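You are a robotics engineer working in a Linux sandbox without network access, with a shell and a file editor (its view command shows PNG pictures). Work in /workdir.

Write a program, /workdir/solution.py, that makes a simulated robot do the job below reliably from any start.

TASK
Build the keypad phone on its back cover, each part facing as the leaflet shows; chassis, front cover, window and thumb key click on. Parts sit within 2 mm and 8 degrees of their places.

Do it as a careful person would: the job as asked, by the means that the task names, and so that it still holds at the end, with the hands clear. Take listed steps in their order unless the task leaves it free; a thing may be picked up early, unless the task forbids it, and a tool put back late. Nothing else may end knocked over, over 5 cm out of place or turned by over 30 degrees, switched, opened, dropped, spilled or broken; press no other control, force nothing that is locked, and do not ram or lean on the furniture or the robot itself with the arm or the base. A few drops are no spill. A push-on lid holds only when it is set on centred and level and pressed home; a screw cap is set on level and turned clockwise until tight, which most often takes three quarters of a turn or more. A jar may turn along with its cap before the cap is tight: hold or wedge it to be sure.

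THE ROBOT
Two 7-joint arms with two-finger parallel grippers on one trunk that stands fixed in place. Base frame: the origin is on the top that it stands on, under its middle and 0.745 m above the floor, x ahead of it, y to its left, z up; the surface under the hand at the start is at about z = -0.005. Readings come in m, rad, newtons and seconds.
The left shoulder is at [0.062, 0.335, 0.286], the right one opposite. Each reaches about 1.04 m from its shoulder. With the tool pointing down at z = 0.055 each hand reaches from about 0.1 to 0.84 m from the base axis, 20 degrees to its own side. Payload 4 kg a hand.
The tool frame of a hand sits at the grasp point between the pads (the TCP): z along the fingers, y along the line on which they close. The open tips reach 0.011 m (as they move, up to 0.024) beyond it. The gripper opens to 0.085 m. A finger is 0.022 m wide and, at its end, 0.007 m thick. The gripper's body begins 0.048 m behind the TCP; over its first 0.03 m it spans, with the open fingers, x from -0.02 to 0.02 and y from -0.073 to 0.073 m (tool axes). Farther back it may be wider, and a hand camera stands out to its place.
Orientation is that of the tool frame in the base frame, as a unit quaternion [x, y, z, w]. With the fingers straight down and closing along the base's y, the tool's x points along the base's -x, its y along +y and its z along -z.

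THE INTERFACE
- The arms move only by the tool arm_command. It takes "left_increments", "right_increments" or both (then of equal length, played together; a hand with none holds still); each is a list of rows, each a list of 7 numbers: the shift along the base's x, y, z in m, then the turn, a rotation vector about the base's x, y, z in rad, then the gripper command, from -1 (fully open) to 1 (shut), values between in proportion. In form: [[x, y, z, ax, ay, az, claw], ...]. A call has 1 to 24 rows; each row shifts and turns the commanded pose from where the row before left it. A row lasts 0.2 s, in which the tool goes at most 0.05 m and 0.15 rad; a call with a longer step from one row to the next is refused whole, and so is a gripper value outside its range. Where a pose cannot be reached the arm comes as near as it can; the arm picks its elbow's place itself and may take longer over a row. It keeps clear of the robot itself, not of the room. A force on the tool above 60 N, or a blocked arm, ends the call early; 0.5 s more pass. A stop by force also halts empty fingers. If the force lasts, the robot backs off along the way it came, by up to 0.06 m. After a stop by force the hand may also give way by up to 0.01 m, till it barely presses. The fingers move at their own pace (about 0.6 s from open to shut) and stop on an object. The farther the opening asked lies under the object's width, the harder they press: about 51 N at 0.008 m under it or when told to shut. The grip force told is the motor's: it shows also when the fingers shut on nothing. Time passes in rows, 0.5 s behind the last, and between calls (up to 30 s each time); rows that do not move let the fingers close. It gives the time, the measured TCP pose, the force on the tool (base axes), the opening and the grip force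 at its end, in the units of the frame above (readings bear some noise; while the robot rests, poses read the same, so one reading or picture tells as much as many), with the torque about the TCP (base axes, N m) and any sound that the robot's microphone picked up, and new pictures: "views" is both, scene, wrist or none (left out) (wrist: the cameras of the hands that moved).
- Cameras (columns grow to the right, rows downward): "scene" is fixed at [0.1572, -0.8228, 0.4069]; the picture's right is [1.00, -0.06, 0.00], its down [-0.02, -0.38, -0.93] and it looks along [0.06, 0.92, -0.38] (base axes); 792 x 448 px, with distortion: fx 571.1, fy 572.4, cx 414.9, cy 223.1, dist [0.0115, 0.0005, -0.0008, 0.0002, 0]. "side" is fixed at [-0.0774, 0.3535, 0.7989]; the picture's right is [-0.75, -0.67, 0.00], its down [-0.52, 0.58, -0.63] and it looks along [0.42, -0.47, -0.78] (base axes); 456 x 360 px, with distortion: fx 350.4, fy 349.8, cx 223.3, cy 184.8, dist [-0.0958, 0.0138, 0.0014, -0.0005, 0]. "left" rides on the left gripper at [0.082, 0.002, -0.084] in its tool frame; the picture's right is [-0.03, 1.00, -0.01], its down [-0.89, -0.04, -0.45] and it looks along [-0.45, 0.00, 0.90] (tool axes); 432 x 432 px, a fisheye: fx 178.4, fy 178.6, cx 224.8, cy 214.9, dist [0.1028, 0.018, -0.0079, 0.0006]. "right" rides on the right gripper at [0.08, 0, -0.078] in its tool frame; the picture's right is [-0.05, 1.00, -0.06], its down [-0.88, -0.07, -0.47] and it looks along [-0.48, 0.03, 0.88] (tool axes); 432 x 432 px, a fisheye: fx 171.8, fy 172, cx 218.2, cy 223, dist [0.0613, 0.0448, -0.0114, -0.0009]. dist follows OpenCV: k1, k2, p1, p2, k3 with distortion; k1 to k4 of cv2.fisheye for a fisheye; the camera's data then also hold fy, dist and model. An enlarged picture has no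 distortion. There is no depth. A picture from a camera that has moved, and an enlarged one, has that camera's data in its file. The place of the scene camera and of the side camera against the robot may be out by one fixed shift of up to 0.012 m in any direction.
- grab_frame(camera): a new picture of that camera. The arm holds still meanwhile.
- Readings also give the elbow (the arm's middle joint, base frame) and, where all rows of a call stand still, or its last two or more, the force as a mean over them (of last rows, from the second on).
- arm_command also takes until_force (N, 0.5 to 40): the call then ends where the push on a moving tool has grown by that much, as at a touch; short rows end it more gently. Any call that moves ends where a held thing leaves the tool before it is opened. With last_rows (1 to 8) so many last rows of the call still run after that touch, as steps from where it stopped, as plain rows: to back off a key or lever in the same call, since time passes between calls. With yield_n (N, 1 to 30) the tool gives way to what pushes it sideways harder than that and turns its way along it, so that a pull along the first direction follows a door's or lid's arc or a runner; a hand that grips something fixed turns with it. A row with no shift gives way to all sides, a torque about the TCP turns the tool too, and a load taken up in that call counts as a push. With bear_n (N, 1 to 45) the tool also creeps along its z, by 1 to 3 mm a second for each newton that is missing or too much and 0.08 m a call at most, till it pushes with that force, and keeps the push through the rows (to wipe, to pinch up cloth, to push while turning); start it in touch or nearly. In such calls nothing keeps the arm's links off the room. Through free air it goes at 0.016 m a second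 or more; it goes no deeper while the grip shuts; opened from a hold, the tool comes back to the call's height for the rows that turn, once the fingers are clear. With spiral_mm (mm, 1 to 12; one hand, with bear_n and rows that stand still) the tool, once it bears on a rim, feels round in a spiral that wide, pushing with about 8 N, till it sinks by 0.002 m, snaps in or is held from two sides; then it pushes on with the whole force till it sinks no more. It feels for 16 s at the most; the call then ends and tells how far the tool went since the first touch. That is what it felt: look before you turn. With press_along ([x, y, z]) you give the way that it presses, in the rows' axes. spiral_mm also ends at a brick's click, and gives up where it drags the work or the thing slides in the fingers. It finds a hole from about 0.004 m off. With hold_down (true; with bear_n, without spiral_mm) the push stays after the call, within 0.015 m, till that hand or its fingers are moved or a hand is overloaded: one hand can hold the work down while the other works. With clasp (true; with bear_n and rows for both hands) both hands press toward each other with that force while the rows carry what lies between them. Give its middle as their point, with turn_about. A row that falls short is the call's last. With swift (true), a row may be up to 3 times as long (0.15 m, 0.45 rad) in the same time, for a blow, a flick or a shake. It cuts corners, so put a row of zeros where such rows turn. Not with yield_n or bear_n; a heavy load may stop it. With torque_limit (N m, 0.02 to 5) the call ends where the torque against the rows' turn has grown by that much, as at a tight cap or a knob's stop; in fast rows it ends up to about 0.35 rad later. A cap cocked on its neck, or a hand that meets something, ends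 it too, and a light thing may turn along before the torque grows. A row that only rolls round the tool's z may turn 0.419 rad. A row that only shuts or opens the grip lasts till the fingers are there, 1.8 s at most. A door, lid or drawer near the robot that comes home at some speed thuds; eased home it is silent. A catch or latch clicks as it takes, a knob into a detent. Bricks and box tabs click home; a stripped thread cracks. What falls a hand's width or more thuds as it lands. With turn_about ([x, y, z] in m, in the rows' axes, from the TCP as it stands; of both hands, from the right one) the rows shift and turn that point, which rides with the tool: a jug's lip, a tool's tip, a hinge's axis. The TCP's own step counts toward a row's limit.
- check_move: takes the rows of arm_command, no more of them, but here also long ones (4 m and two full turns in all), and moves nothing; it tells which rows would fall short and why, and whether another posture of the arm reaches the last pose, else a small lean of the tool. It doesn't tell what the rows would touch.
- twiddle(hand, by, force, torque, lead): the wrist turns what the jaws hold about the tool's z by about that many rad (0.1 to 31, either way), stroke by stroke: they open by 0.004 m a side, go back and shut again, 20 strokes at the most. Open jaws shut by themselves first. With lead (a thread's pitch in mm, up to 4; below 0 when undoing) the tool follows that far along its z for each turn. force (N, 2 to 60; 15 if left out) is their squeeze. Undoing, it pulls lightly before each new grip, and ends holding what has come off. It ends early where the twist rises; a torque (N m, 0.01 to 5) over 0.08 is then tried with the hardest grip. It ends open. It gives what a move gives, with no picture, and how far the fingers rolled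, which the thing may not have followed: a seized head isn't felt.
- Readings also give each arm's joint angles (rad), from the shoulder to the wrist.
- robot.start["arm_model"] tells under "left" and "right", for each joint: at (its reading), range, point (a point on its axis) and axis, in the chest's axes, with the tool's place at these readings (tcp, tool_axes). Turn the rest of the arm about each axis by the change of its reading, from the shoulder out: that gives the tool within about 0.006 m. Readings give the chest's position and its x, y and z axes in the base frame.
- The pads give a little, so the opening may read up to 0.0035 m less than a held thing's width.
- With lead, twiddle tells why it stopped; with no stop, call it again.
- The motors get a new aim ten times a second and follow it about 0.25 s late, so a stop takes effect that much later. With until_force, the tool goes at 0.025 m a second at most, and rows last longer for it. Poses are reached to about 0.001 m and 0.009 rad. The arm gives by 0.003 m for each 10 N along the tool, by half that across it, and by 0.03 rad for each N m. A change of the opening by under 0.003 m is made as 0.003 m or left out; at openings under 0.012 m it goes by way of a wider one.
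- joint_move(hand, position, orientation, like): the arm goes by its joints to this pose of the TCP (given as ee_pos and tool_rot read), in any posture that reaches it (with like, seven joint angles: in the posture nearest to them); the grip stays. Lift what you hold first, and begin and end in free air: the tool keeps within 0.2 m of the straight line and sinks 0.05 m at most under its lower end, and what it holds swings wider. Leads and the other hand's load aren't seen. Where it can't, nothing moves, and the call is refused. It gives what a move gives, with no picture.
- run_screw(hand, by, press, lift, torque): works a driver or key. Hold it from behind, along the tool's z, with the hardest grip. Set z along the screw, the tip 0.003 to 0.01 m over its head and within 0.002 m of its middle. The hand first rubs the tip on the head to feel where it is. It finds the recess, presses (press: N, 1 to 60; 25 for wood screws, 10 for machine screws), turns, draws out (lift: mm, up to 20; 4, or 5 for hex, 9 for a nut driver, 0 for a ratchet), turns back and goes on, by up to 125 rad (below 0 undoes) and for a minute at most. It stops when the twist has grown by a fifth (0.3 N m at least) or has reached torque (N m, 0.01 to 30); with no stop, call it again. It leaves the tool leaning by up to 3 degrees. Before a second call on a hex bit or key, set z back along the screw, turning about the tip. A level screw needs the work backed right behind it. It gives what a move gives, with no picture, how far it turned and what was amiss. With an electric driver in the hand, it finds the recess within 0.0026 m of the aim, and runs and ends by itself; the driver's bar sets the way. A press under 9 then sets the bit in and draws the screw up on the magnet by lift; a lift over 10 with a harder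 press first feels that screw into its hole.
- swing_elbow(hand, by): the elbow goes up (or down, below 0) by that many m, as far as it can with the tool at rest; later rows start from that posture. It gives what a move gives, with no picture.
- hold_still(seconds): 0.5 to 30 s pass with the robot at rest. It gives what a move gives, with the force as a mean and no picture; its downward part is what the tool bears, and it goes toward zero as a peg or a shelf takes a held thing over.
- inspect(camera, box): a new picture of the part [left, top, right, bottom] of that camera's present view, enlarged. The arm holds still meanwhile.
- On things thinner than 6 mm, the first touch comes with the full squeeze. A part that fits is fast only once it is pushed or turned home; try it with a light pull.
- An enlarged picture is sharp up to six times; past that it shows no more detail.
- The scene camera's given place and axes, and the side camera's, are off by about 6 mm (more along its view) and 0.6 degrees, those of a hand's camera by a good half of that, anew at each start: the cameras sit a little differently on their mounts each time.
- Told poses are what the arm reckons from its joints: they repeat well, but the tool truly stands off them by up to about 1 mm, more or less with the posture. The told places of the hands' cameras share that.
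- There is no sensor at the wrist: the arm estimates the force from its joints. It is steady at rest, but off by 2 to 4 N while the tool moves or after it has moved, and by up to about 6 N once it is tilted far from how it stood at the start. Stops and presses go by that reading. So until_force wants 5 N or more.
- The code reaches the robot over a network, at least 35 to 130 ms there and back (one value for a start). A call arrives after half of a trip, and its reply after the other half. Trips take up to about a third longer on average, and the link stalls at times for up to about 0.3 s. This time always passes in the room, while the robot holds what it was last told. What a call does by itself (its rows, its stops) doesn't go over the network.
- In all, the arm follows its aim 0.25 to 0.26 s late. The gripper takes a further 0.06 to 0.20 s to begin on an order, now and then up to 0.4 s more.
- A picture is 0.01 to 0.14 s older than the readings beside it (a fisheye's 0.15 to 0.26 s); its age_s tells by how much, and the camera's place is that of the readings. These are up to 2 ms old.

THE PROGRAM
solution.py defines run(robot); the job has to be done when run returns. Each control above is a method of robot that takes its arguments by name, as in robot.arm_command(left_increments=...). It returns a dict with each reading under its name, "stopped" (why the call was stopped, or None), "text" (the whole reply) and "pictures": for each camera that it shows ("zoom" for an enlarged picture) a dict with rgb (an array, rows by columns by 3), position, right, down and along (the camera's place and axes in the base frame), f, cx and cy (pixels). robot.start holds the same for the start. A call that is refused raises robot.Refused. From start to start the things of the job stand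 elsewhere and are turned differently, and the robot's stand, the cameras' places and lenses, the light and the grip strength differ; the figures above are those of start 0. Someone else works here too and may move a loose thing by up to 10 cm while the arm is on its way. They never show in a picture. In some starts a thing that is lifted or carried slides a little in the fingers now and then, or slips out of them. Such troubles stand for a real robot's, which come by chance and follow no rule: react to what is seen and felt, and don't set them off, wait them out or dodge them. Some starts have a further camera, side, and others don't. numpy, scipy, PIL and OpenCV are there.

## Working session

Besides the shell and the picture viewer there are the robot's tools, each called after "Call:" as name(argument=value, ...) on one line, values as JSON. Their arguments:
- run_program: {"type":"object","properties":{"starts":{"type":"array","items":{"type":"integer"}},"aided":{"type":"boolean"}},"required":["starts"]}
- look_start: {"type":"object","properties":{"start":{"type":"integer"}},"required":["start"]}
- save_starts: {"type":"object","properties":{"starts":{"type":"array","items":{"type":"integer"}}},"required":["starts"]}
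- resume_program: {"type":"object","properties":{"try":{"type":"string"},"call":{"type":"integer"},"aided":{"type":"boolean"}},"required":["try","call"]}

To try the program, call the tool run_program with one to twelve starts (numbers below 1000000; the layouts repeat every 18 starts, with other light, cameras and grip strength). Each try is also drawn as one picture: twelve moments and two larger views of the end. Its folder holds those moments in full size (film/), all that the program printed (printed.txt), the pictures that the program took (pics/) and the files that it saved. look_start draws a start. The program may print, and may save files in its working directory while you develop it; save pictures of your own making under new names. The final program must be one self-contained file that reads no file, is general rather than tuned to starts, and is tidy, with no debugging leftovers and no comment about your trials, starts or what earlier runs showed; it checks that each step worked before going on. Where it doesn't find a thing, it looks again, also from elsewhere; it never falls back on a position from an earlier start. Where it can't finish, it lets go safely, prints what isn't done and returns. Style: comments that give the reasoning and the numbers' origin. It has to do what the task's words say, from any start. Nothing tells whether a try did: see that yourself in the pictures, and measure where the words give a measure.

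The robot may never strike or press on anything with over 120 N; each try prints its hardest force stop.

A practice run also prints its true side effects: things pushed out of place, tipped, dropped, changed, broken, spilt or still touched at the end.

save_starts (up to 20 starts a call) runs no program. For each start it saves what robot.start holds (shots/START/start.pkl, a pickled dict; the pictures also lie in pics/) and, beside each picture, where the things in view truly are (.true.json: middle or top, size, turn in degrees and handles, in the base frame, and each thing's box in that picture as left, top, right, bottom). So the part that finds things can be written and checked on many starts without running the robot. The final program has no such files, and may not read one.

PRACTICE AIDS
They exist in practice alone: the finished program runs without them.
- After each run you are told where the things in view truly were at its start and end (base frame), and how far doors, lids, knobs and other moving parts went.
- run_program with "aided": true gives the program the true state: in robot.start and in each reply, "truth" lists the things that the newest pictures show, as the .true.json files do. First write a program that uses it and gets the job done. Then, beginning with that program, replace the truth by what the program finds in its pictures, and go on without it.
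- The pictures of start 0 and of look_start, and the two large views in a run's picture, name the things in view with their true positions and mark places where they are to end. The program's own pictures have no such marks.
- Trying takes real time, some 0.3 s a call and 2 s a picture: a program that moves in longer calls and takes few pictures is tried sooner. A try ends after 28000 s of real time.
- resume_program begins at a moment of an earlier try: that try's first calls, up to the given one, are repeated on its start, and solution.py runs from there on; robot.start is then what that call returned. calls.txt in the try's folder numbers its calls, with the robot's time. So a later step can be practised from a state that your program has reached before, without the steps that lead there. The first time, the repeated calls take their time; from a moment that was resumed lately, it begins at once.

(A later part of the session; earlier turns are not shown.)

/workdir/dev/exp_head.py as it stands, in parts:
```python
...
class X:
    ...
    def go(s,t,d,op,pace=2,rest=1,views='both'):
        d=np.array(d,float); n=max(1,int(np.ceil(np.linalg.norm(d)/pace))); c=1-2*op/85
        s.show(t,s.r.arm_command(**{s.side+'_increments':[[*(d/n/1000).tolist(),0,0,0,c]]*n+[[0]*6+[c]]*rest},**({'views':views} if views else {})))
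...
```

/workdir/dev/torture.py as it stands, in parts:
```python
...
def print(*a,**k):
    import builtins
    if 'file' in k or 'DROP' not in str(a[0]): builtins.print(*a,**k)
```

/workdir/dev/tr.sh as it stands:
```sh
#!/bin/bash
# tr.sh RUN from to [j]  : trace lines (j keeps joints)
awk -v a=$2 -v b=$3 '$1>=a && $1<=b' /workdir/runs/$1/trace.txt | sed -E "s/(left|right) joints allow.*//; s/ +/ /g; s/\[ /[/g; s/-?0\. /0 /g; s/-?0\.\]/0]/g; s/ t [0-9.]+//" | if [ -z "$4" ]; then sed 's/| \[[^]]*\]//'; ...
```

```bash
cd /workdir && python3 dev/final.py solution.py; cat dev/src/50_arm.py dev/src/45_grasp.py
```

```text
once ['run']
undefined set()
attr never read set()
1875 lines
# ------------------------------------------------------------------ arms

class Trouble(Exception):
    """A step did not work as planned; the caller looks again and retries."""


WIDE = 80.0      # keeps the fingers out of the picture, and off their end stops, where the gap reads wrong
READY = np.array([300.0, 0.0, 370.0])      # over the middle of what both arms reach
WRIST = (0, 0, -312)      # where the last three axes of the arm's model meet, in the tool frame
# Balls (x, y, z, radius) in the tool frame round the camera, the two knuckles, the palm and the wrist.
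HAND = np.array([(82, 0, -84, 35), (0, 50, -60, 25), (0, -50, -60, 25), (0, 0, -130, 55), (*WRIST, 80)], float)


def yaw(tool):
    """The turn of a tool about the vertical from DOWN, taken from its closing line, which a lean leaves alone."""
    return np.arctan2(-tool[0, 1], tool[1, 1])


class Arm:
    """One arm with its gripper and hand camera."""

    ROW_MM, ROW_RAD = 40.0, 0.14      # a row may take 50 mm and 0.15 rad

    def __init__(self, robot, side):
        self.robot, self.side = robot, side
        self.sign = 1 if side == "left" else -1
        chest = 1000 * np.array(robot.start["chest position"])
        self.shoulder = chest + 1000 * np.array(robot.start["arm_model"][side]["point"][0]) * (1, 1, 0)
        self.posts = self.shoulder[:2] * [(1, 1), (1, -1), (0, 0)]      # both arms' columns and the head's pole
        self.snapped = False
        self.read(robot.start)
        self.aim, self.opening = self.pose, WIDE
        self.lens = View(robot.start["pictures"][side])
        self.mount = inv(self.pose) @ self.lens.told
        self.camera_fix, self.gains = np.eye(4), np.ones(3)
        self.finger_views = []

    def read(self, reply):
        self.pose = shift(*1000 * np.array(reply[self.side + "_ee_pos"]))
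        self.pose[:3, :3] = Rotation.from_quat(reply[self.side + "_tool_rot"]).as_matrix()
        self.gap = 1000 * reply[self.side + "_finger_gap"]
        self.force = np.array(reply[self.side + "_ft_force"])
        self.joints = np.array(reply[self.side + "_joint angles"])
        self.listen(reply)

    def listen(self, reply):
        """A catch snaps as it takes, and pops as it lets go again."""
        heard = str(reply.get("heard"))
        if "snap" in heard or "pop" in heard:
            self.snapped = heard.rfind("snap") > heard.rfind("pop")
        if reply.get("heard") or reply.get("stopped"): note("   !!", reply.get("heard"), reply.get("stopped"), self.pose[:3, 3], self.force)  #DEV

    def row(self, start, goal):
        return np.r_[(goal[:3, 3] - start[:3, 3]) / 1000, rotvec(goal @ inv(start)), 1 - 2 * self.opening / 85]

    def follow(self, *path, pace=ROW_MM, rest=0, **options):
        """Go through the poses at `pace` mm a row, then stand for `rest` rows."""
        rows = []
        path = [*path, *[path[-1]] * rest]
        for start, goal in zip([self.aim, *path], path):
            row = self.row(start, goal)
            count = max(1, int(np.ceil(max(1000 * norm(row[:3]) / pace, norm(row[3:6]) / self.ROW_RAD))))
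            rows += [[*(row[:6] / count).tolist(), float(row[6])]] * count
        for first in range(0, len(rows), 24):
            reply = self.robot.arm_command(**{self.side + "_increments": rows[first:first + 24]}, **options)
            self.read(reply)
            if reply["stopped"]:
                self.aim = self.pose
                raise Trouble(reply["stopped"])
        self.aim = path[-1]

    def move(self, *path, rest=2, **options):
        """Follow a path in free air. Rows are relative; going on from the measured pose keeps errors from adding up."""
        self.follow(*path, rest=rest, **options)
        self.aim = self.pose

    def can_follow(self, path):
        rows = [self.row(a, b).tolist() for a, b in zip([self.aim, *path], path)]
        try:
            verdict = self.robot.check_move(**{self.side + "_increments": rows})["text"]
        except self.robot.Refused:
            note("   check refused")  #DEV
            return False
        if "short" in verdict: note("   no way", self.side, path[-1][:3, 3], np.degrees([yaw(path[-1]), np.pi - tilt(path[-1])]), verdict[:110].replace("\n", " "))  #DEV
        return "short" not in verdict

    def servo(self, goal, tolerance):
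        """Correct the aim by the measured pose. The motors take it in steps of 1 mm and half a degree."""
        for _ in range(4):
            spin = rotvec(goal @ inv(self.pose))
            spin *= np.abs(spin) > 0.008
            tips = (0, 0, tip_reach(self.gap))
            miss = apply(goal, tips) - apply(self.pose, tips)
            miss *= np.abs(miss) > tolerance
            if not (miss.any() or spin.any()):
                return
            if norm(miss) > 5:
                raise Trouble("the arm does not get to its aim")
            self.move(placed(turn(*spin) @ self.aim, self.aim[:3, 3] + np.round(miss)))
            if _ > 1: note("   servo", _, miss, np.degrees(spin), self.pose[:3, 3] - goal[:3, 3], self.joints)  #DEV

    def set_opening(self, opening):
        self.opening = opening
        self.follow(self.aim, rest=3)

    def rise(self, height, **options):
        if self.aim[2, 3] < height:
            self.follow(placed(self.aim, [*self.aim[:2, 3], height]), **options)

    def climb(self):
        """Get well over the leaflet's top at 290 mm, or as high as may be.

        Stretched out or leaning, the arm cannot rise straight up; it then comes inward or rights the hand.
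        """
        for height, inward, upright in itertools.product((380, 240, 380), (0, 0.3, 0.6), (False, True)):
            x, y = self.aim[:2, 3] + inward * (READY[:2] - self.aim[:2, 3])
            attitude = turn(z=yaw(self.aim)) @ DOWN if upright else self.aim
            path = [shift(z=40) @ self.aim, placed(attitude, (x, y, height))]
            if self.aim[2, 3] < height - 40 and self.can_follow(path):
                self.follow(*path)
        self.rise(200)

    def swing(self, pose, joints):
        """Go by the joints into the posture nearest to `joints`. The tool may stray and sink, so it climbs first."""
        self.climb()
        reply = self.robot.joint_move(hand=self.side, position=(pose[:3, 3] / 1000).tolist(),
                                      orientation=Rotation.from_matrix(pose[:3, :3]).as_quat().tolist(), like=joints)
        self.read(reply)
        self.aim = self.pose
        if reply["stopped"]:
            raise Trouble(reply["stopped"])

    def park(self):
        """Fold up high over the arm's own column, clear of the other arm and of the wall."""
        self.swing(shift(220, 388 * self.sign, 500) @ turn(z=1.39 * self.sign) @ DOWN,
                   [-0.35, -0.25, 0, 1.3, 0, 2.0, 2.1])

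    def get_ready(self):
        """Elbow up and the hand over the work."""
        self.swing(shift(*READY + (0, 60 * self.sign, 0)) @ DOWN, [0.8, 0.2, 0, 1.6, 0, 1.4, 2.3])

    def raise_elbow(self):
        """Wide turns of the hand swing the elbow out sideways, where it could meet the wall."""
        if abs(self.joints[2]) > 0.5:
            before = self.joints  #DEV
            with contextlib.suppress(self.robot.Refused):
                self.read(self.robot.swing_elbow(hand=self.side, by=0.2))
                note("   elbow", before, self.joints, six(inv(self.aim) @ self.pose))  #DEV
                self.aim = self.pose

    def bearing(self, point):
        return np.arctan2(point[1] - self.shoulder[1], point[0] - self.shoulder[0])

    def roll(self, tool):
        """The angle of the last joint with the elbow up; its range ends at 3.05 rad either way."""
        return wrap(np.pi + self.sign * (self.bearing(apply(tool, WRIST)) - yaw(tool)))

    def strain(self, tool):
        """By about how many mm a pose is out of easy reach, or too near a column or the head's pole.

        The elbow's range keeps the wrist 255 to 720 mm from the shoulder.
        """
        balls = apply(tool, HAND[:, :3])
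        stretch = norm(balls[-1] - self.shoulder)
        crowding = (HAND[:, 3:] + 50 - norm(balls[:, None, :2] - self.posts)).max()
        return max(0, 265 - stretch, stretch - 705) + max(0, crowding) + 30 * max(0, abs(self.roll(tool)) - 2.9)

    def route(self, goal, height, via=None):
        """Up to `height`, across and down to the goal, turning the way that the last joint has room for.

        With `via`, all of the turning is done over that point.
        """
        start = self.aim
        first, last = (turn(z=-self.bearing(pose[:3, 3])) @ pose for pose in (start, goal))
        wanted = self.sign * (self.joints[6] - self.roll(goal))
        swing = wanted + wrap(yaw(last) - yaw(first) - wanted)
        lean = rotvec(turn(z=-swing) @ last @ inv(first))
        a, b = (np.r_[pose[:2, 3], max(pose[2, 3], height)] for pose in (start, goal))
        if via is None:
            steps = int(min(8, 1 + norm(b - a) / 80 + abs(swing) / 0.7))
            stations = zip(np.linspace(a, b, steps + 1), np.linspace(0, 1, steps + 1))
        else:
            via = np.r_[via[:2], max(a[2], b[2])]
            stations = [*zip(np.linspace(a, via, 4), [0] * 4), *zip([via] * 5, np.arange(1, 6) / 6),
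                        *zip(np.linspace(via, b, 4), [1] * 4)]
        path = []
        for point, done in stations:
            pose = placed(turn(z=self.bearing(point) + swing * done) @ turn(*lean * done) @ first, point)
            # A straight line may pass nearer to the column than the elbow can fold.
            out = apply(pose, WRIST) - self.shoulder
            path.append(shift(*unit(out * (1, 1, 0)) * max(0, 262 - norm(out))) @ pose)
        return [*path, goal]

    def zoom(self, points):
        """An enlarged picture that just holds these points."""
        pixels = self.lens.pixels(apply(inv(self.pose @ self.mount @ self.camera_fix), points))
        size = self.lens.rgb.shape[0]
        low, high = np.clip(pixels.min(0), 0, size), np.clip(pixels.max(0), 0, size)
        half = max((high - low).max() / 2, size / 13)      # no more detail past six times
        middle = np.clip((low + high) / 2, half, size - half)
        frame = [int(round(v)) for v in (*(middle - half), *(middle + half))]
        reply = self.robot.inspect(camera=self.side, box=frame)
        self.listen(reply)
        view = View(reply["pictures"]["zoom"], self)
        keep(view); view.gains = self.gains  #DEV
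        return view

    def study_fingers(self):
        """Picture both pads at two openings; they tell where the camera sits on the hand and how it tints."""
        views = []
        for opening in (30, WIDE):
            self.set_opening(opening)
            for y in (-opening / 2 - 3, opening / 2 + 3):
                ends = [(0, y, tip_reach(opening) - 42), (15, y, tip_reach(opening) + 8)]
                views.append(self.zoom(apply(self.pose, ends)))
        self.camera_fix = rough_camera_fix(views)
        self.gains, self.finger_views = white_balance(views), views
        note("gains", self.side, self.gains)  #DEV


# ------------------------------------------------------------------ ways to grip

# tool: where the hand closes; hold: the part's pose in the tool frame; room: the gap beside each finger
# on the way down; spare: how much higher the fingers might just still grip; purpose: "seat" if the part can
# go straight onto the phone, "aside" if it must be set down and gripped anew, "turn" to turn it over.
Grasp = namedtuple("Grasp", "cost tool hold width room spare purpose")

FACES = [np.eye(4), turn(x=np.pi), turn(x=-np.pi / 2), turn(x=np.pi / 2), turn(y=-np.pi / 2), turn(y=np.pi / 2)]


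def resting(shape, pose):
    """A frame in the middle of the face that a part lies on, z up, and the part's size along its axes."""
    face = max(FACES, key=lambda face: (pose @ face)[2, 2])
    size = np.abs(face[:3, :3].T) @ (shape.body.w, shape.body.h, shape.height)
    return pose @ shift(*shape.middle) @ face @ shift(z=-size[2] / 2), size


def finger_points(width, room):
    """The undersides of both fingers while they close on a part, in the tool frame.

    The tips have rounded corners, and a bracket stands out behind each pad from 10 mm up.
    """
    tips = [(x, y, up) for x, up in ((-11, 4), (-9, 1), (-6, 0), (-3, 0), (0, 0), (3, 0), (6, 0), (9, 1), (11, 4))
            for y in np.linspace(1.5, 7 + room, 5)]
    brackets = [(x, y + room, up) for x in (-8, 0, 8) for y, up in ((11, 10), (16, 14), (21, 20))]
    return np.array([(x, side * (width / 2 + y), tip_reach(width) - up)
                     for x, y, up in tips + brackets for side in (-1, 1)])


def grasps(name, shape, pose, scale):
    """The ways to take a part by two opposite sides, each with a cost for how awkward it is.

    Costs only rank the choices: 1 stands for a slight risk, 6 for having to set the part down and grip it anew.
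    """
    part = PARTS[name]
    frame, size = resting(shape, pose)
    facing = pose[:3, 2] @ frame[:3, 2]
    upright = facing > 0.9
    for spin in range(0, 360, 15 if shape.round and abs(facing) > 0.9 else 90):
        across = frame @ turn(z=np.radians(spin))
        width, length = size[:2] if spin % 180 == 0 else size[1::-1]
        if width > WIDE - 10:
            continue
        # A round part looks the same turned, so any closing line counts as its width.
        alike = upright and shape.round
        fits_seat = alike or upright and spin % 180 == 0
        offsets = [0, -4, 4] + ([-15, 15, -30, 30] if length > 80 else [-length / 2, length / 2])
        # Near a column the hand has to lean, and it can lean farther back than toward its camera.
        for offset, lean, room in itertools.product(offsets, np.radians(range(-30, 51, 10)), (4, 2)):
            # The seats leave room for fingers only at mid-length; the shells are gripped from outside the phone.
            direct = fits_seat and (abs(offset) <= 4 or length > 100) and abs(lean) < (0.4 if shape.small else 0.6)
            tips = part.tips * scale if direct else min(0.8, part.tips)
            # A leaning finger grips with the lower corner of its tip, 7 mm off its middle.
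            tool = (across @ shift(y=offset, z=tips + abs(lean)) @ turn(z=np.pi / 2) @ DOWN @ turn(y=lean)
                    @ shift(x=7 * np.sign(lean), z=-tip_reach(width)))
            hold = inv(tool) @ (across if alike else pose)
            on_pad = apply(hold, shape.middle)[0]
            if shape.small and (abs(on_pad) > 7.5 if lean == 0 else offset != 0):
                continue
            cost = 6 * abs(lean) + 0.15 * abs(offset) ** 0.7 + (room < 4)
            purpose = "seat" if direct else "aside"
            if not upright and lean < 0.2 and hold[0, 2] > -0.4 and abs(hold[1, 2]) < 0.5:
                # Leaning back lifts the camera's side; the part should then touch down before the pad's corner.
                purpose, cost = "turn", cost + 0.3 * on_pad - (30 * hold[0, 2] if hold[2, 2] > 0.7 else 0)
            spare = (shape.body.z1 if upright else size[2]) - tips - 2
            yield Grasp(cost + 6 * (purpose == "aside"), tool, hold, width, room, max(spare, 0), purpose)


def assembly(names, scale):
    """The phone built so far, in its stops, as one shape. Hollow parts come first, so as to cut no others."""
    slabs = []
    for name in sorted(names, key=lambda name: (name != "front cover", name != "back cover")):
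        x, y, z = PARTS[name].seat
        slabs += [s._replace(x=s.x + x, y=s.y + y, z0=s.z0 + z, z1=s.z1 + z) for s in SHAPES[name] + LIPS.get(name, [])]
    return Shape(slabs + STOPS, scale)
```

```bash
cd /workdir && cat dev/src/60_bench.py; ls runs | tail -30
```

```text
# ------------------------------------------------------------------ the bench: moving about and looking

# Places of the camera about what it looks at (ahead, left, up), far enough apart to give its height
# and off the vertical, where the lamp glares. The fingers are then 70 mm up and clear the leaflet's foot.
CLOSE_EYES = [(-45, 55, 165), (-45, -55, 165), (-100, 0, 165), (-95, 90, 165), (-95, -90, 165),
              (0, 110, 165), (0, -110, 165)]
SIDE_EYES = [(-20, 110, 150), (-20, -110, 150)]
COVER_EYES = [(-60, 0, 260), (-30, 80, 160), (-30, -80, 160), (-80, 0, 170)]
# Places of the tool (x, y either side) from which the whole bench is pictured, taken in turn.
SURVEY_SPOTS = [(340, 170), (390, 110), (310, 130)]
LEAFLET_SLOPE = np.radians(54)      # of its stand
CRUISE = 65.0      # height of the empty tool over the mat: the fingertips then clear the finished phone by 15 mm
BLOCK, MAT = 7.0, 4.0      # height of the blocks that some parts lie on; thickness of the mat


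class Bench:
    """What is known about the work, and the moves that find it out. One arm works at a time."""

    def __init__(self, robot):
        self.robot = robot
        self.arms = [Arm(robot, side) for side in ("right", "left")]
        self.arm = None
        self.refusals = Counter()      # by arm: how often it could not reach or find the present part
        # Each arm misjudges its place by up to 1 mm and each camera has its own brightness.
        self.phones, self.mat_colours = {}, {}
        self.scale, self.shapes, self.built = None, {}, None
        self.seated = ["back cover"]
        self.guesses = {}              # by loose part: [(score, pose)], the likeliest first
        self.misses = []               # where the present part was expected in vain
        self.axes = np.eye(4)          # on the mat under the phone, x toward the leaflet
        self.mat_bounds = np.array([(-100, -260), (120, 260)])      # in those axes; on the safe side until seen
        self.survey_spots = itertools.cycle(SURVEY_SPOTS)
        self.free_spots = None         # rows of x, y and the bare mat's radius round that point

    @property
    def phone(self):
        return self.phones[self.arm]

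    @property
    def floor(self):
        return self.axes[2, 3]

    def missing(self):
        return [name for name in PARTS if name not in self.seated]

    def loose(self, but=None):
        """(shape, pose) of the loose parts, where they most likely lie."""
        return [(self.shapes[name], self.guesses[name][0][1]) for name in self.missing()
                if name != but and self.guesses.get(name)]

    def off_mat(self, points):
        """How far points lie outside the mat's edges; negative on it."""
        local = apply(inv(self.axes), points)[..., :2]
        return np.maximum(self.mat_bounds[0] - local, local - self.mat_bounds[1]).max(-1)

    # ---- moving

    def intrusion(self, tool):
        """How deep the hand reaches into the table, the leaflet or the next work place.

        The leaflet leans back from the mat's far edge; a rack of tall things stands 125 mm left of its far left corner.
        """
        tips = [(0, y, 10, 12) for y in (-self.arm.opening / 2, self.arm.opening / 2)]
        balls = np.vstack([HAND, tips])
        ahead, left, up = apply(inv(self.axes @ shift(*self.mat_bounds[1])) @ tool, balls[:, :3]).T
        leaflet = np.minimum((ahead - 5) * np.sin(LEAFLET_SLOPE) - up * np.cos(LEAFLET_SLOPE), 295 - up)
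        rack = np.minimum(ahead + 15, left - 105)
        return max(0, (np.maximum(leaflet, rack) + balls[:, 3]).max(), (balls[:, 3] - up)[:len(HAND)].max())

    def awkwardness(self, tool, arm=None):
        """A cost in the units of a grasp's."""
        turned = abs(wrap(yaw(tool) - heading(self.axes)))
        return 0.3 * (arm or self.arm).strain(tool) + self.intrusion(tool) + 0.15 * turned

    def travel(self, goal, height=None, then=()):
        """Go to a pose if there is a way there and on through the poses in `then`; tells whether there was."""
        arm = self.arm
        arm.raise_elbow()
        pace = arm.ROW_MM if height is None else 20      # a part that slips at 0.1 m/s does not fly far
        height = self.floor + CRUISE if height is None else height
        allowed = max(self.intrusion(arm.aim), self.intrusion(goal)) + 2
        for via in (None, apply(self.axes, (0, 0, 0))):
            paths = (arm.route(goal, height + extra, via) for extra in (0, 30, 70, 130, 260))
            path = next((path for path in paths if max(map(self.intrusion, path)) <= allowed), None)
            if path and arm.can_follow([*path, *then]):
                arm.move(*path, pace=pace, rest=3)
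                return True
        return False

    def no_way(self, aim):
        """Put the arm back into its plain posture, and favour the other one for the next try."""
        self.refusals[self.arm] += 1
        self.arm.get_ready()
        return Trouble(f"the {self.arm.side} arm finds no way to {aim}")

    def use(self, arm):
        if arm is not self.arm:
            if self.arm:
                self.arm.park()
            self.arm = arm
            arm.get_ready()
            note("ARM", arm.side)  #DEV
        if not arm.finger_views:
            arm.study_fingers()
        if self.phones and arm not in self.phones and not self.measure_cover(next(iter(self.phones.values()))):
            raise self.no_way("measure the phone")

    # ---- looking

    def look_at(self, point, radius, eyes=CLOSE_EYES, count=2, axes=None):
        """Pictures of a circle from `count` places. The hand turns about the point where it has to."""
        arm = self.arm
        arm.rise(self.floor + CRUISE)
        arm.opening = WIDE
        options = []
        for (rank, eye), spin in itertools.product(enumerate(eyes), np.radians(range(-150, 181, 30))):
            frame = placed(self.axes if axes is None else axes, point) @ turn(z=spin)
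            tool = frame @ shift(*eye) @ DOWN @ shift(*-arm.mount[:3, 3])
            lift = self.intrusion(tool) / np.cos(LEAFLET_SLOPE)
            tool = shift(z=lift) @ tool
            options.append((self.awkwardness(tool) + 0.02 * lift + abs(np.sin(spin)) + 0.3 * rank, tool))
        views = []
        for _, tool in sorted(options, key=lambda option: option[0])[:40]:
            eye = (tool @ arm.mount)[:3, 3]
            if all(norm(eye - view.told[:3, 3]) > 85 for view in views) and self.travel(tool):
                views.append(arm.zoom(ring(point, radius)))
                if len(views) == count:
                    return views
        raise self.no_way("look from")

    def picture_bench(self):
        """Enlarged pictures of the left and of the right of the bench, overlapping in the middle."""
        arm = self.arm
        x, y = next(self.survey_spots)
        arm.rise(self.floor + CRUISE)
        arm.opening = WIDE
        halves = []
        for sign in (1, -1):
            # Leaning back by 0.15 rad moves the fingers out of the way of the far parts.
            if self.travel(shift(x, sign * y, 330) @ turn(y=0.15) @ DOWN):
                corners = itertools.product(range(-60, 570, 210), range(-200, 490, 230))
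                halves.append((sign, [arm.zoom([(u + du, sign * (v + dv), 0) for du in (-10, 105, 220)
                                                for dv in (-10, 115, 240)]) for u, v in corners]))
        return halves

    def maps(self, halves):
        """Each half as one picture, true to scale 9 mm up, about where the parts' tops are."""
        for _, views in halves:
            for view in views:
                view.pose = view.told @ self.arm.camera_fix
        return [overhead(views, (-60, 145 * sign - 345), (570, 145 * sign + 345), self.floor + 9, 1.0)
                for sign, views in halves]

    def measure_cover(self, guess):
        """Calibrate the arm's camera on the back cover; tells whether that was there."""
        arm = self.arm
        # The phone's long side points at the leaflet.
        self.axes = placed(turn(z=wrap(heading(guess) + np.pi / 2, np.pi)), guess[:3, 3])
        views = self.look_at(guess[:3, 3], 85, COVER_EYES, 4)
        trials = []
        for scale in [self.scale] if self.scale else np.linspace(0.88, 1.12, 13):
            pose, vote = align(views, Shape(SHAPES["back cover"], scale), guess, (14, 14, 24))
            trials.append((vote, (pose, scale)))
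        fix, (pose, scale) = arm.camera_fix, best_of(trials)[1]
        for _ in range(2):
            fix, pose, scale, shares = calibrate(arm.finger_views, views, fix, pose, scale)
        # The outline is the same end for end; the lens hole and the grille tell the top.
        shape = Shape(SHAPES["back cover"], scale)
        ends = [judge(views, shape, pose @ turn(z=spin), [0.5] * 3 + [0.002] * 3, radius=1.2) for spin in (0, np.pi)]
        note("cover", arm.side, six(fix), six(pose), "%.4f" % scale, np.array(shares), ends[0][0], ends[1][0])  #DEV
        if ends[1][0] > ends[0][0]:
            fix, pose, scale, shares = calibrate(arm.finger_views, views, fix, ends[1][1], scale)
        if min(shares[-len(views):]) < 0.25 or not any(closed_floor(view, pose) for view in views):
            return False
        arm.camera_fix, self.phones[arm] = fix, pose
        self.axes = placed(turn(z=wrap(heading(pose) + np.pi / 2, np.pi)), pose[:3, 3])
        beside = apply(pose, [(x, y, 0) for x in (-42, -36, 36, 42) for y in range(-60, 61, 6)])
        self.mat_colours[arm] = np.median([sample(view.rgb, view.project(beside)) for view in views], axis=(0, 1))
        self.scale = (scale + (self.scale or scale)) / 2
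        self.shapes = {name: Shape(slabs, self.scale) for name, slabs in SHAPES.items()}
        self.built = assembly(self.seated, self.scale)
        return True

    def find_cover(self):
        """Find and measure the back cover, then spot the other parts in the same pictures."""
        halves = self.picture_bench()
        shape = Shape(SHAPES["back cover"])
        found = [[(score, pose) for score, pose in search(view, "back cover", shape, 4) if closed_floor(view, pose)]
                 for view in self.maps(halves)]
        # A drawing on the leaflet is not at the table's height, so the two halves put it in different places.
        pairs = [(a[0] * b[0], a[1], b[1]) for a, b in itertools.product(found[0], found[-1])
                 if norm(a[1][:2, 3] - b[1][:2, 3]) < 30] if found else []
        for _, one, other in sorted(pairs, key=lambda pair: -pair[0])[:2]:
            middle = (one[:2, 3] + other[:2, 3]) / 2
            if self.measure_cover(shift(*middle) @ turn(z=heading(one))):
                return self.read_maps(self.maps(halves))
        raise Trouble("the back cover is not to be seen")

    def survey(self):
        self.read_maps(self.maps(self.picture_bench()))

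    def read_maps(self, maps):
        """Note the mat's edges, its free spots and where each missing part may be."""
        if not maps:
            raise self.no_way("picture the bench")
        mat, free = [], []
        for view in maps:
            bare = (mat_like(cv2.medianBlur(view.rgb, 5), self.mat_colours[self.arm]) & view.seen).astype(np.uint8)
            patches = cv2.morphologyEx(bare, cv2.MORPH_OPEN, np.ones((7, 7)))
            _, labels, sizes, _ = cv2.connectedComponentsWithStats(patches)
            # The board may have the mat's hue, but covers only 4000 square mm.
            mat.append(view.spots[(sizes[:, cv2.CC_STAT_AREA] > 5000)[labels] & (labels > 0)])
            room = cv2.distanceTransform(bare, cv2.DIST_L2, 5)
            free.append(np.dstack([view.spots[..., :2], room])[::10, ::10].reshape(-1, 3))
        mat = apply(inv(self.axes), np.concatenate(mat))[:, :2]
        if len(mat):
            self.mat_bounds = np.percentile(mat, (0.2, 99.8), axis=0)
        self.free_spots = np.concatenate(free)

        # Small parts resemble details of large ones and the leaflet's drawings, so such places count for less.
        taken = [(Shape([box("unseen", 76, 142, 0, 7)], self.scale), self.phone)]

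        def credit(point):
            covered = any(outside(shape.body, apply(inv(pose), point)) < 1 for shape, pose in taken)
            behind = apply(inv(self.axes), point)[0] - self.mat_bounds[1, 0]
            on_robot = np.abs(point[:2] - self.arm.posts).max(1).min() < 55      # its feet are 100 mm square
            if on_robot or self.off_mat(point) > 200 or behind > 100:      # farther than anyone moves a part
                return 0.0
            return 0.3 if covered or behind > 5 else 1.0

        note("mat", self.mat_bounds.ravel())  #DEV
        for name in sorted(self.missing(), key=lambda name: -self.shapes[name].radius * (name != "thumb key")):
            shape, guesses = self.shapes[name], []
            found = [(score * credit(apply(pose, shape.middle)), pose)
                     for view in maps for score, pose in search(view, name, shape, 14 if shape.round else 4)]
            for score, pose in sorted(found, key=lambda item: -item[0]):
                if score > 0.03 and all(norm(pose[:2, 3] - kept[:2, 3]) > 12 for _, kept in guesses):
                    guesses.append((score, pose))
            self.guesses[name] = guesses
            taken += [(shape, pose) for score, pose in guesses[:1] if score > 0.15]
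            note("  spot", name, *["%.2f %s" % (s, np.round(p[:2, 3])) for s, p in guesses[:3]])  #DEV

    def look_for(self, name, guess):
        """Look closely where a part is guessed to be: (score, pose, pictures)."""
        shape = self.shapes[name]
        point = apply(guess, shape.middle)
        over_phone = outside(self.shapes["back cover"].body, apply(inv(self.phone), point)) < 0
        point[2] = self.floor + (self.built.height - 4 if over_phone else 4)
        for _ in range(3):
            views = self.look_at(point, shape.radius + 20)
            guess = shift(*point - apply(guess, shape.middle)) @ guess
            score, pose = pin_down(views, name, shape, guess, shape.radius + 25)
            note(" look", name, point, "%.2f" % score, six(pose) if score else "", tag(name, views, pose))  #DEV
            if score < 0.15:
                break
            if norm(apply(pose, shape.middle) - point) < 12:
                return score, pose, views
            point = apply(pose, shape.middle)      # well off the middle it may be cut off, so look again
        return 0.0, guess, views

    def likeliest(self, guesses):
        """The best of (score, pose) guesses; each miss at a place halves its score."""
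        return best_of((score * 0.5 ** sum(norm(pose[:2, 3] - miss[:2]) < 12 for miss in self.misses), pose)
                       for score, pose in guesses)[1]

    def find(self, name, choose_arm):
        """The exact pose of a loose part, and close pictures of it. If it has gone, the bench is searched anew."""
        doubtful = []
        for look in range(8):
            last = look == 7      # with no clear match anywhere, the best of the doubtful ones will do
            if look in (1, 4):
                self.survey()
            guess = self.likeliest(doubtful if last else self.guesses[name])
            if guess is None:
                continue
            self.use(choose_arm(name, guess))
            self.misses.append(guess[:3, 3])      # also if the arm does not get there
            score, pose, views = self.look_for(name, guess)
            if score > 0.22 and (last or convincing(name, self.shapes[name], score, pose, guess)):
                pose = self.refine(name, pose, views)
                self.guesses[name] = [(score, pose), *(other for other in self.guesses[name] if other[1] is not guess)]
                self.misses.pop()
                return pose, views
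            self.misses.append(guess[:3, 3])
            if score > 0.22:
                doubtful.append((score, pose))
        self.refusals[self.arm] += 1      # the other arm's camera may do better
        raise Trouble("it is not to be seen")

    def refine(self, name, pose, views):
        """Settle what the outline leaves open: which way a disc or a part on its side faces, and the exact height."""
        shape = self.shapes[name]
        if abs(pose[2, 2]) < 0.7 and shape.small:
            edgewise = turn(z=np.arctan2(pose[1, 2], pose[0, 2]) + np.pi / 2)
            views = self.look_at(apply(pose, shape.middle), shape.radius + 15, SIDE_EYES, axes=edgewise)
        pose = right_way_round(views, name, shape, pose, self.scale)
        if seems_symmetric(name) and tilt(pose) < 0.8:      # of the turns that look alike, the nearest to the phone's
            turned = heading(pose) - heading(self.phone)
            pose = pose @ turn(z=wrap(turned, np.radians(PARTS[name].period)) - turned)
        tag(name, views, pose)  #DEV
        frame, _ = resting(shape, pose)
        # A level part lies on the table, the mat or a block; that tells its height about as well as the pictures do.
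        step = min(self.phone[2, 3] + np.array([-MAT, 0, BLOCK * self.scale]) - frame[2, 3], key=abs)
        if tilt(frame) < 0.015 and abs(step) < 2:
            pose, _ = fit(views, shape, shift(z=0.6 * step) @ pose, [1, 1, 0.05, 0.002, 0.002, 0.02], radius=1.2)
        return pose

    def relief(self, name, pose, views):
        """A function that tells how high things stand at points round a part, the part itself left out."""
        shape = self.shapes[name]
        half = int(shape.radius) + 30
        corner = apply(pose, shape.middle)[:2] - half
        xs, ys = np.meshgrid(*[np.arange(2.0 * half)] * 2)
        ground = np.dstack([xs + corner[0], ys + corner[1], 0 * xs + self.phone[2, 3]])
        phone = [(self.built, self.phone)] * bool(norm(pose[:2, 3] - self.phone[:2, 3]) < half + 75)
        shown, bare = np.zeros((2, *xs.shape), bool)
        for view in views:
            eye, pixels = view.pose[:3, 3], view.project(ground)
            hits = cast([(shape, pose), *phone, *hand_things(view)], eye, unit(ground - eye).reshape(-1, 3))
            in_sight = view.covers(pixels) & np.isinf(hits.depth).reshape(xs.shape)
            shown |= in_sight
            bare |= in_sight & mat_like(sample(cv2.medianBlur(view.rgb, 5), pixels), self.mat_colours[self.arm])
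        # What hides the mat from every side is taken for a block; specks under 3 mm are print or fringes.
        off_mat = self.off_mat(ground)
        blocks = cv2.erode((shown & ~bare & (off_mat < -3)).astype(np.uint8), np.ones((3, 3)))
        heights = np.where(cv2.dilate(blocks, np.ones((5, 5))), BLOCK * self.scale, np.where(off_mat < 8, 0, -MAT))
        if phone:
            above = ground.reshape(-1, 3) + 50 * UP
            depths = cast(phone, above, np.tile(-UP, (len(above), 1))).depth
            heights = np.maximum(heights, 50 - depths.reshape(xs.shape))
        for other, other_pose in self.loose(but=name):      # their height is not known, so as if on a block
            heights[(outside(other.body, apply(inv(other_pose), ground)) < 3) & ~bare] = BLOCK + other.height + 1
        heights = (heights + self.phone[2, 3]).astype(np.float32)
        return lambda points: sample(heights, points[:, :2] - corner)


036_start110
036_start115
036_start117
037_start1008
037_start1010
037_start1011
037_start1014
037_start1015
037_start1016
037_start1017
037_start1019
037_start1020
037_start1021
037_start1022
037_start1025
039_start1009
039_start1010
039_start1012
039_start1013
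039_start1018
039_start1024
039_start1028
039_start1034
039_start1035
039_start1038
039_start1039
040_start1039
041_start1039
042_start1038
043_start1038
```

```bash
cd /workdir && cmp solution.py dev/final_038.py && echo same; sed -n '520,560p' runs/039_start1038/calls.txt | cut -c1-220; cat dev/ed.py; ls runs/042_start1038 runs/043_start1038; cat runs/043_start1038/printed.txt | head -30
```

```text
same
520 759.3 s arm_command
521 760.7 s arm_command
522 760.9 s check_move
523 763.8 s arm_command
524 763.9 s inspect
525 764.8 s inspect
526 766.5 s arm_command
527 767.8 s arm_command
528 769.0 s arm_command
529 770.2 s arm_command
530 770.4 s inspect
531 772.6 s arm_command
532 773.6 s arm_command
533 774.6 s arm_command
534 775.6 s arm_command
535 776.9 s arm_command
536 778.5 s arm_command
537 780.0 s arm_command
538 780.8 s arm_command
539 780.9 s check_move
540 786.6 s arm_command
541 788.2 s arm_command
542 788.4 s inspect
543 788.5 s check_move
544 791.0 s arm_command
545 791.1 s inspect
546 792.5 s check_move
547 795.3 s arm_command
548 797.0 s arm_command
549 798.2 s arm_command
550 799.5 s arm_command
551 800.7 s arm_command
552 802.3 s arm_command
553 803.2 s arm_command
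554 803.4 s check_move
555 806.0 s arm_command
556 806.1 s inspect
557 806.3 s check_move
558 808.7 s arm_command
559 808.9 s inspect
560 810.4 s check_move
import glob
def sub(a,b):
    hits=[f for f in glob.glob('/workdir/dev/src/*.py') if a in open(f).read()]
    assert len(hits)==1 and open(hits[0]).read().count(a)==1,(hits,a)
    s=open(hits[0]).read(); open(hits[0],'w').write(s.replace(a,b))
runs/042_start1038:
calls.txt
film
film.png
pics
printed.txt
solution.py

runs/043_start1038:
calls.txt
film
film.png
pics
printed.txt
solution.py
start [174.9  19.5  39.2] [ 1.9  0.  -0.1] 52.8 19.1   ear [217.  46.  10.] fro [175.  20.  22.] cha [176.  20.   7.]
right z axis [   0.    0. -100.] y axis [ 69. -72.   0.] [1.527, 0.613, 0.379, 2.126, -0.475, 0.48, -0.024]
down6 [174.2  19.3  33.9] [-0.1  0.6  0.1] 52.8 19.2   ear [217.  46.  10.] fro [174.  20.  16.] cha [176.  20.   7.]
down8 [175.1  19.2  31.6] [ 2.4  0.2 -0.4] 52.8 19.4   ear [217.  46.  10.] fro [175.  20.  14.] cha [176.  20.   7.]
down10 [175.1  19.1  31.1] [ 2.4 -0.1  4.2] 52.8 19.8   ear [217.  46.  10.] fro [175.  20.  14.] cha [176.  20.   6.]
down12 [175.3  19.1  30.8] [ 2.5 -0.5  6.9] 52.8 19.5   ear [216.  46.  10.] fro [175.  20.  13.] cha [176.  20.   6.]
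ease [175.2  19.1  30.9] [2.4 0.4 2.4] 52.8 19.4   ear [216.  46.  10.] fro [175.  20.  14.] cha [176.  20.   6.]
open [175.3  19.   31. ] [ 0.7  1.1 -0.3] 57.3 0.1   ear [216.  46.  10.] fro [176.  20.  14.] cha [176.  19.   7.]
up [174.4  18.6  46.7] [ 1.4  0.1 -0.7] 57.3 0.1   ear [216.  46.  10.] fro [176.  20.  14.] cha [176.  19.   7.]
```

```bash
cd /workdir && cat runs/043_start1038/solution.py | tail -8; cat dev/exp_head.py > solution.py; cat >> solution.py <<'EOF'
def run(robot):
    x=X(robot,['earpiece','front cover','chassis','buzzer'])
    x.go('still',(0,0,0),x.gap-3 if robot.start[x.side+'_grip_force']>5 else x.gap)
EOF
```

```text
        for depth in (6,8,10,12,14):
            s.go('down%d'%depth,(0,0,last-depth),w-3); last=depth; behind=depth-(z-s.p[2])
            if behind>=lag: break
        s.go('ease',(0,0,max(0,round(behind-1))),w-3)
def run(robot):
    x=X(robot,['earpiece','front cover','chassis']); w=x.gap+.3
    x.lower(w); x.go('open',(0,0,0),w+4,rest=3)
    x.go('up',np.array([0,0,8])-8*x.R[:,2],w+4,4,0)
```

Call:
resume_program(try="039_start1038", call=535, aided=true)

```text
start 1038: the program ran to its end; ended at 778 s after 1 calls; force stops 0; side effects: kp front is still touched; picture: runs/044_start1038/film.png
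truly, at the start (base frame, m): phone battery middle [0.173, 0.164, 0.005], turned -44.0 degrees; loudspeaker middle [0.138, 0.197, -0.002], turned -33.0 degrees; camera module middle [0.074, 0.252, 0.005], turned -46.0 degrees; buzzer motor middle [0.272, 0.035, -0.002], turned -60.0 degrees; earpiece middle [0.298, 0.007, -0.002], turned -46.0 degrees; main board middle [0.254, -0.073, 0.004], turned -59.0 degrees; screen module middle [0.277, -0.138, 0.003], turned -43.0 degrees; keypad middle [0.329, -0.102, 0.006], turned -46.0 degrees; chassis middle [0.029, 0.183, 0.001], turned -35.0 degrees; front cover middle [0.1, 0.087, 0.0], turned -52.0 degrees; screen window middle [0.312, -0.212, 0.003], turned -48.0 degrees; thumb key middle [0.368, -0.035, -0.003], turned 70.0 degrees; keypad phone leaflet middle [0.409, 0.177, 0.132], turned -44.0 degrees; back cover middle [0.176, 0.019, -0.002], turned -46.0 degrees
truly, at the end (base frame, m): main board middle [0.169, 0.013, 0.009], turned -46.0 degrees; screen module middle [0.186, 0.03, 0.012], turned -46.0 degrees; keypad middle [0.151, -0.004, 0.014], turned -46.0 degrees; chassis middle [0.176, 0.02, 0.006], turned -46.0 degrees; front cover middle [0.175, 0.02, 0.014], turned -46.0 degrees; screen window middle [0.312, -0.212, 0.003], turned -48.0 degrees; thumb key middle [0.368, -0.035, -0.003], turned 70.0 degrees; back cover middle [0.176, 0.019, -0.002], turned -46.0 degrees; keypad phone leaflet middle [0.409, 0.177, 0.132], turned -44.0 degrees; green round plug middle [-0.124, 0.345, -0.004], turned -136.0 degrees
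start [175.3  19.   31.2] [2.8 0.5 1.9] 52.8 19.3   fro [175.  20.  14.] cha [176.  20.   6.]
right z axis [   0.    0. -100.] y axis [ 69. -72.   0.] [1.511, 0.632, 0.36, 2.133, -0.487, 0.452, -0.012]
still [175.3  18.9  31.2] [3.  0.5 1.4] 52.8 19.3   fro [175.  20.  14.] cha [176.  20.   6.]
```

```bash
cd /workdir && cat dev/exp_head.py > solution.py; cat >> solution.py <<'EOF'
def run(robot):
    x=X(robot,['earpiece','front cover','chassis','buzzer']); w=x.gap-2.7
    x.go('up3',(0,0,3),w)
    x.go('up10',(0,0,7),w)
    x.go('up30',(0,0,20),w,8)
EOF
dev/tr.sh 039_start1038 525 540 2>&1 | head; ls runs/039_start1038
```

```text
awk: fatal: cannot open file `/workdir/runs/039_start1038/trace.txt' for reading: No such file or directory
calls.txt
film
film.png
pics
printed.txt
solution.py
```

Call:
resume_program(try="039_start1038", call=535, aided=true)

```text
start 1038: the program ran to its end; ended at 781 s after 3 calls; force stops 0; side effects: kp front is still touched; picture: runs/045_start1038/film.png
truly, at the start (base frame, m): phone battery middle [0.173, 0.164, 0.005], turned -44.0 degrees; loudspeaker middle [0.138, 0.197, -0.002], turned -33.0 degrees; camera module middle [0.074, 0.252, 0.005], turned -46.0 degrees; buzzer motor middle [0.272, 0.035, -0.002], turned -60.0 degrees; earpiece middle [0.298, 0.007, -0.002], turned -46.0 degrees; main board middle [0.254, -0.073, 0.004], turned -59.0 degrees; screen module middle [0.277, -0.138, 0.003], turned -43.0 degrees; keypad middle [0.329, -0.102, 0.006], turned -46.0 degrees; chassis middle [0.029, 0.183, 0.001], turned -35.0 degrees; front cover middle [0.1, 0.087, 0.0], turned -52.0 degrees; screen window middle [0.312, -0.212, 0.003], turned -48.0 degrees; thumb key middle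 [0.368, -0.035, -0.003], turned 70.0 degrees; keypad phone leaflet middle [0.409, 0.177, 0.132], turned -44.0 degrees; back cover middle [0.176, 0.019, -0.002], turned -46.0 degrees
truly, at the end (base frame, m): earpiece middle [0.209, 0.048, 0.012], turned -49.0 degrees; main board middle [0.169, 0.013, 0.009], turned -46.0 degrees; screen module middle [0.186, 0.03, 0.012], turned -46.0 degrees; keypad middle [0.152, -0.003, 0.015], turned -46.0 degrees; chassis middle [0.176, 0.019, 0.007], turned -46.0 degrees; front cover middle [0.175, 0.02, 0.044], turned -46.0 degrees; screen window middle [0.312, -0.212, 0.003], turned -48.0 degrees; thumb key middle [0.368, -0.035, -0.003], turned 70.0 degrees; back cover middle [0.176, 0.019, -0.002], turned -46.0 degrees; keypad phone leaflet middle [0.409, 0.177, 0.132], turned -44.0 degrees; green round plug middle [-0.124, 0.345, -0.004], turned -136.0 degrees
start [175.3  19.   31.2] [2.8 0.5 1.9] 52.8 19.3   fro [175.  20.  14.] cha [176.  20.   6.]
right z axis [   0.    0. -100.] y axis [ 69. -72.   0.] [1.511, 0.632, 0.36, 2.133, -0.487, 0.452, -0.012]
up3 [173.8  19.4  33.3] [-0.2 -0.5 -0.8] 52.8 19.3   fro [174.  20.  16.] cha [176.  19.   7.]
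up10 [174.4  19.5  40.8] [ 2.1 -0.5 -1.2] 52.8 19.4   fro [175.  20.  23.] cha [176.  19.   7.]
up30 [174.5  19.4  61.2] [ 0.4  0.8 -0.9] 52.8 19.3   ear [209.  48.  12.] fro [175.  20.  44.] cha [176.  19.   7.]
```

```bash
cd /workdir; cat dev/exp_head.py > solution.py; cat >> solution.py <<'EOF'
def run(robot):
    x=X(robot,['earpiece','front cover','chassis','buzzer']); w=x.gap-2.7
    x.go('up30',(0,0,24),w,4)
EOF
```

```text
(no output)
```

Call:
resume_program(try="039_start1038", call=533, aided=true)

```text
start 1038: the program ran to its end; ended at 777 s after 1 calls; force stops 0; side effects: kp front is still touched; picture: runs/046_start1038/film.png
truly, at the start (base frame, m): phone battery middle [0.173, 0.164, 0.005], turned -44.0 degrees; loudspeaker middle [0.138, 0.197, -0.002], turned -33.0 degrees; camera module middle [0.074, 0.252, 0.005], turned -46.0 degrees; buzzer motor middle [0.272, 0.035, -0.002], turned -60.0 degrees; earpiece middle [0.298, 0.007, -0.002], turned -46.0 degrees; main board middle [0.254, -0.073, 0.004], turned -59.0 degrees; screen module middle [0.277, -0.138, 0.003], turned -43.0 degrees; keypad middle [0.329, -0.102, 0.006], turned -46.0 degrees; chassis middle [0.029, 0.183, 0.001], turned -35.0 degrees; front cover middle [0.1, 0.087, 0.0], turned -52.0 degrees; screen window middle [0.312, -0.212, 0.003], turned -48.0 degrees; thumb key middle [0.368, -0.035, -0.003], turned 70.0 degrees; keypad phone leaflet middle [0.409, 0.177, 0.132], turned -44.0 degrees; back cover middle [0.176, 0.019, -0.002], turned -46.0 degrees
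truly, at the end (base frame, m): earpiece middle [0.21, 0.048, 0.012], turned -49.0 degrees; main board middle [0.169, 0.013, 0.009], turned -46.0 degrees; screen module middle [0.186, 0.03, 0.012], turned -46.0 degrees; keypad middle [0.152, -0.004, 0.015], turned -46.0 degrees; chassis middle [0.176, 0.019, 0.007], turned -46.0 degrees; front cover middle [0.175, 0.02, 0.036], turned -46.0 degrees; screen window middle [0.312, -0.212, 0.003], turned -48.0 degrees; thumb key middle [0.368, -0.035, -0.003], turned 70.0 degrees; back cover middle [0.176, 0.019, -0.002], turned -46.0 degrees; keypad phone leaflet middle [0.409, 0.177, 0.132], turned -44.0 degrees; green round plug middle [-0.124, 0.345, -0.004], turned -136.0 degrees
start [175.3  18.9  31.2] [3.  0.3 1.6] 52.8 19.3   fro [175.  20.  14.] cha [176.  20.   6.]
right z axis [   0.    0. -100.] y axis [ 69. -72.   0.] [1.511, 0.632, 0.36, 2.133, -0.487, 0.452, -0.012]
up30 [174.6  19.6  53.2] [ 0.6 -0.5 -0.7] 52.8 19.3   ear [210.  48.  12.] fro [175.  20.  36.] cha [176.  19.   7.]
```

Call:
resume_program(try="039_start1038", call=532, aided=true)

```text
start 1038: the program ran to its end; ended at 776 s after 1 calls; force stops 0; side effects: kp front is still touched; picture: runs/047_start1038/film.png
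truly, at the start (base frame, m): phone battery middle [0.173, 0.164, 0.005], turned -44.0 degrees; loudspeaker middle [0.138, 0.197, -0.002], turned -33.0 degrees; camera module middle [0.074, 0.252, 0.005], turned -46.0 degrees; buzzer motor middle [0.272, 0.035, -0.002], turned -60.0 degrees; earpiece middle [0.298, 0.007, -0.002], turned -46.0 degrees; main board middle [0.254, -0.073, 0.004], turned -59.0 degrees; screen module middle [0.277, -0.138, 0.003], turned -43.0 degrees; keypad middle [0.329, -0.102, 0.006], turned -46.0 degrees; chassis middle [0.029, 0.183, 0.001], turned -35.0 degrees; front cover middle [0.1, 0.087, 0.0], turned -52.0 degrees; screen window middle [0.312, -0.212, 0.003], turned -48.0 degrees; thumb key middle [0.368, -0.035, -0.003], turned 70.0 degrees; keypad phone leaflet middle [0.409, 0.177, 0.132], turned -44.0 degrees; back cover middle [0.176, 0.019, -0.002], turned -46.0 degrees
truly, at the end (base frame, m): earpiece middle [0.21, 0.048, 0.012], turned -49.0 degrees; main board middle [0.169, 0.013, 0.009], turned -46.0 degrees; screen module middle [0.186, 0.03, 0.012], turned -46.0 degrees; keypad middle [0.152, -0.004, 0.015], turned -46.0 degrees; chassis middle [0.176, 0.019, 0.007], turned -46.0 degrees; front cover middle [0.175, 0.02, 0.038], turned -46.0 degrees; screen window middle [0.312, -0.212, 0.003], turned -48.0 degrees; thumb key middle [0.368, -0.035, -0.003], turned 70.0 degrees; back cover middle [0.176, 0.019, -0.002], turned -46.0 degrees; keypad phone leaflet middle [0.409, 0.177, 0.132], turned -44.0 degrees; green round plug middle [-0.124, 0.345, -0.004], turned -136.0 degrees
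start [175.2  19.   32.1] [ 3.3 -0.3 -1. ] 52.8 19.3   fro [175.  20.  14.] cha [176.  20.   7.]
right z axis [   1.    0. -100.] y axis [ 69. -72.   0.] [1.517, 0.63, 0.365, 2.131, -0.485, 0.456, -0.016]
up30 [174.8  19.3  55.5] [ 1.7  0.2 -1.5] 52.8 19.3   ear [210.  48.  12.] fro [175.  20.  38.] cha [176.  19.   7.]
```

Call:
resume_program(try="039_start1038", call=531, aided=true)

```text
start 1038: the program ran to its end; ended at 775 s after 1 calls; force stops 0; side effects: kp front is still touched; picture: runs/048_start1038/film.png
truly, at the start (base frame, m): phone battery middle [0.173, 0.164, 0.005], turned -44.0 degrees; loudspeaker middle [0.138, 0.197, -0.002], turned -33.0 degrees; camera module middle [0.074, 0.252, 0.005], turned -46.0 degrees; buzzer motor middle [0.272, 0.035, -0.002], turned -60.0 degrees; earpiece middle [0.298, 0.007, -0.002], turned -46.0 degrees; main board middle [0.254, -0.073, 0.004], turned -59.0 degrees; screen module middle [0.277, -0.138, 0.003], turned -43.0 degrees; keypad middle [0.329, -0.102, 0.006], turned -46.0 degrees; chassis middle [0.029, 0.183, 0.001], turned -35.0 degrees; front cover middle [0.1, 0.087, 0.0], turned -52.0 degrees; screen window middle [0.312, -0.212, 0.003], turned -48.0 degrees; thumb key middle [0.368, -0.035, -0.003], turned 70.0 degrees; keypad phone leaflet middle [0.409, 0.177, 0.132], turned -44.0 degrees; back cover middle [0.176, 0.019, -0.002], turned -46.0 degrees
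truly, at the end (base frame, m): earpiece middle [0.217, 0.046, 0.01], turned -46.0 degrees; main board middle [0.169, 0.013, 0.009], turned -46.0 degrees; screen module middle [0.187, 0.03, 0.012], turned -47.0 degrees; keypad middle [0.152, -0.003, 0.015], turned -46.0 degrees; chassis middle [0.176, 0.02, 0.007], turned -46.0 degrees; front cover middle [0.175, 0.019, 0.04], turned -46.0 degrees; screen window middle [0.312, -0.212, 0.003], turned -48.0 degrees; thumb key middle [0.368, -0.035, -0.003], turned 70.0 degrees; back cover middle [0.176, 0.02, -0.002], turned -46.0 degrees; keypad phone leaflet middle [0.409, 0.177, 0.132], turned -44.0 degrees; green round plug middle [-0.124, 0.345, -0.004], turned -136.0 degrees
start [174.3  19.   34. ] [ 1.  -1.1 -0.6] 52.8 19.3   fro [174.  20.  16.] cha [176.  20.   7.]
right z axis [   0.    0. -100.] y axis [ 69. -72.   0.] [1.52, 0.625, 0.367, 2.131, -0.483, 0.463, -0.017]
up30 [174.7  18.9  57.4] [ 0.4 -0.1 -0.2] 52.8 19.3   ear [217.  46.  10.] fro [175.  19.  40.] cha [176.  20.   7.]
```

```bash
cd /workdir; cat dev/exp_head.py > solution.py; cat >> solution.py <<'EOF'
def run(robot):
    x=X(robot,['earpiece','front cover','chassis','buzzer']); w=x.gap-2.7; c=1-2*w/85
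    def step(dz,n=1,rest=1,**k): return robot.arm_command(right_increments=[[0,0,dz/1000/n,0,0,0,c]]*n+[[0]*6+[c]]*rest,**k)
    for i in range(16):
        r=step(-2); p=1000*np.array(r['right_ee_pos'])
        if i%2: step(-2); step(2)
        r=step(8,3,views='both')
        T=r.get('truth') or []; T=T.values() if isinstance(T,dict) else T
        print(i,p,*['%s %s'%(w_[:3],1000*np.array(o.get('centre',o.get('middle')))) for w_ in ('earpiece','buzzer') for o in T if w_ in str(o.get('name'))])
        step(-6,3)
EOF
```

```text
(no output)
```

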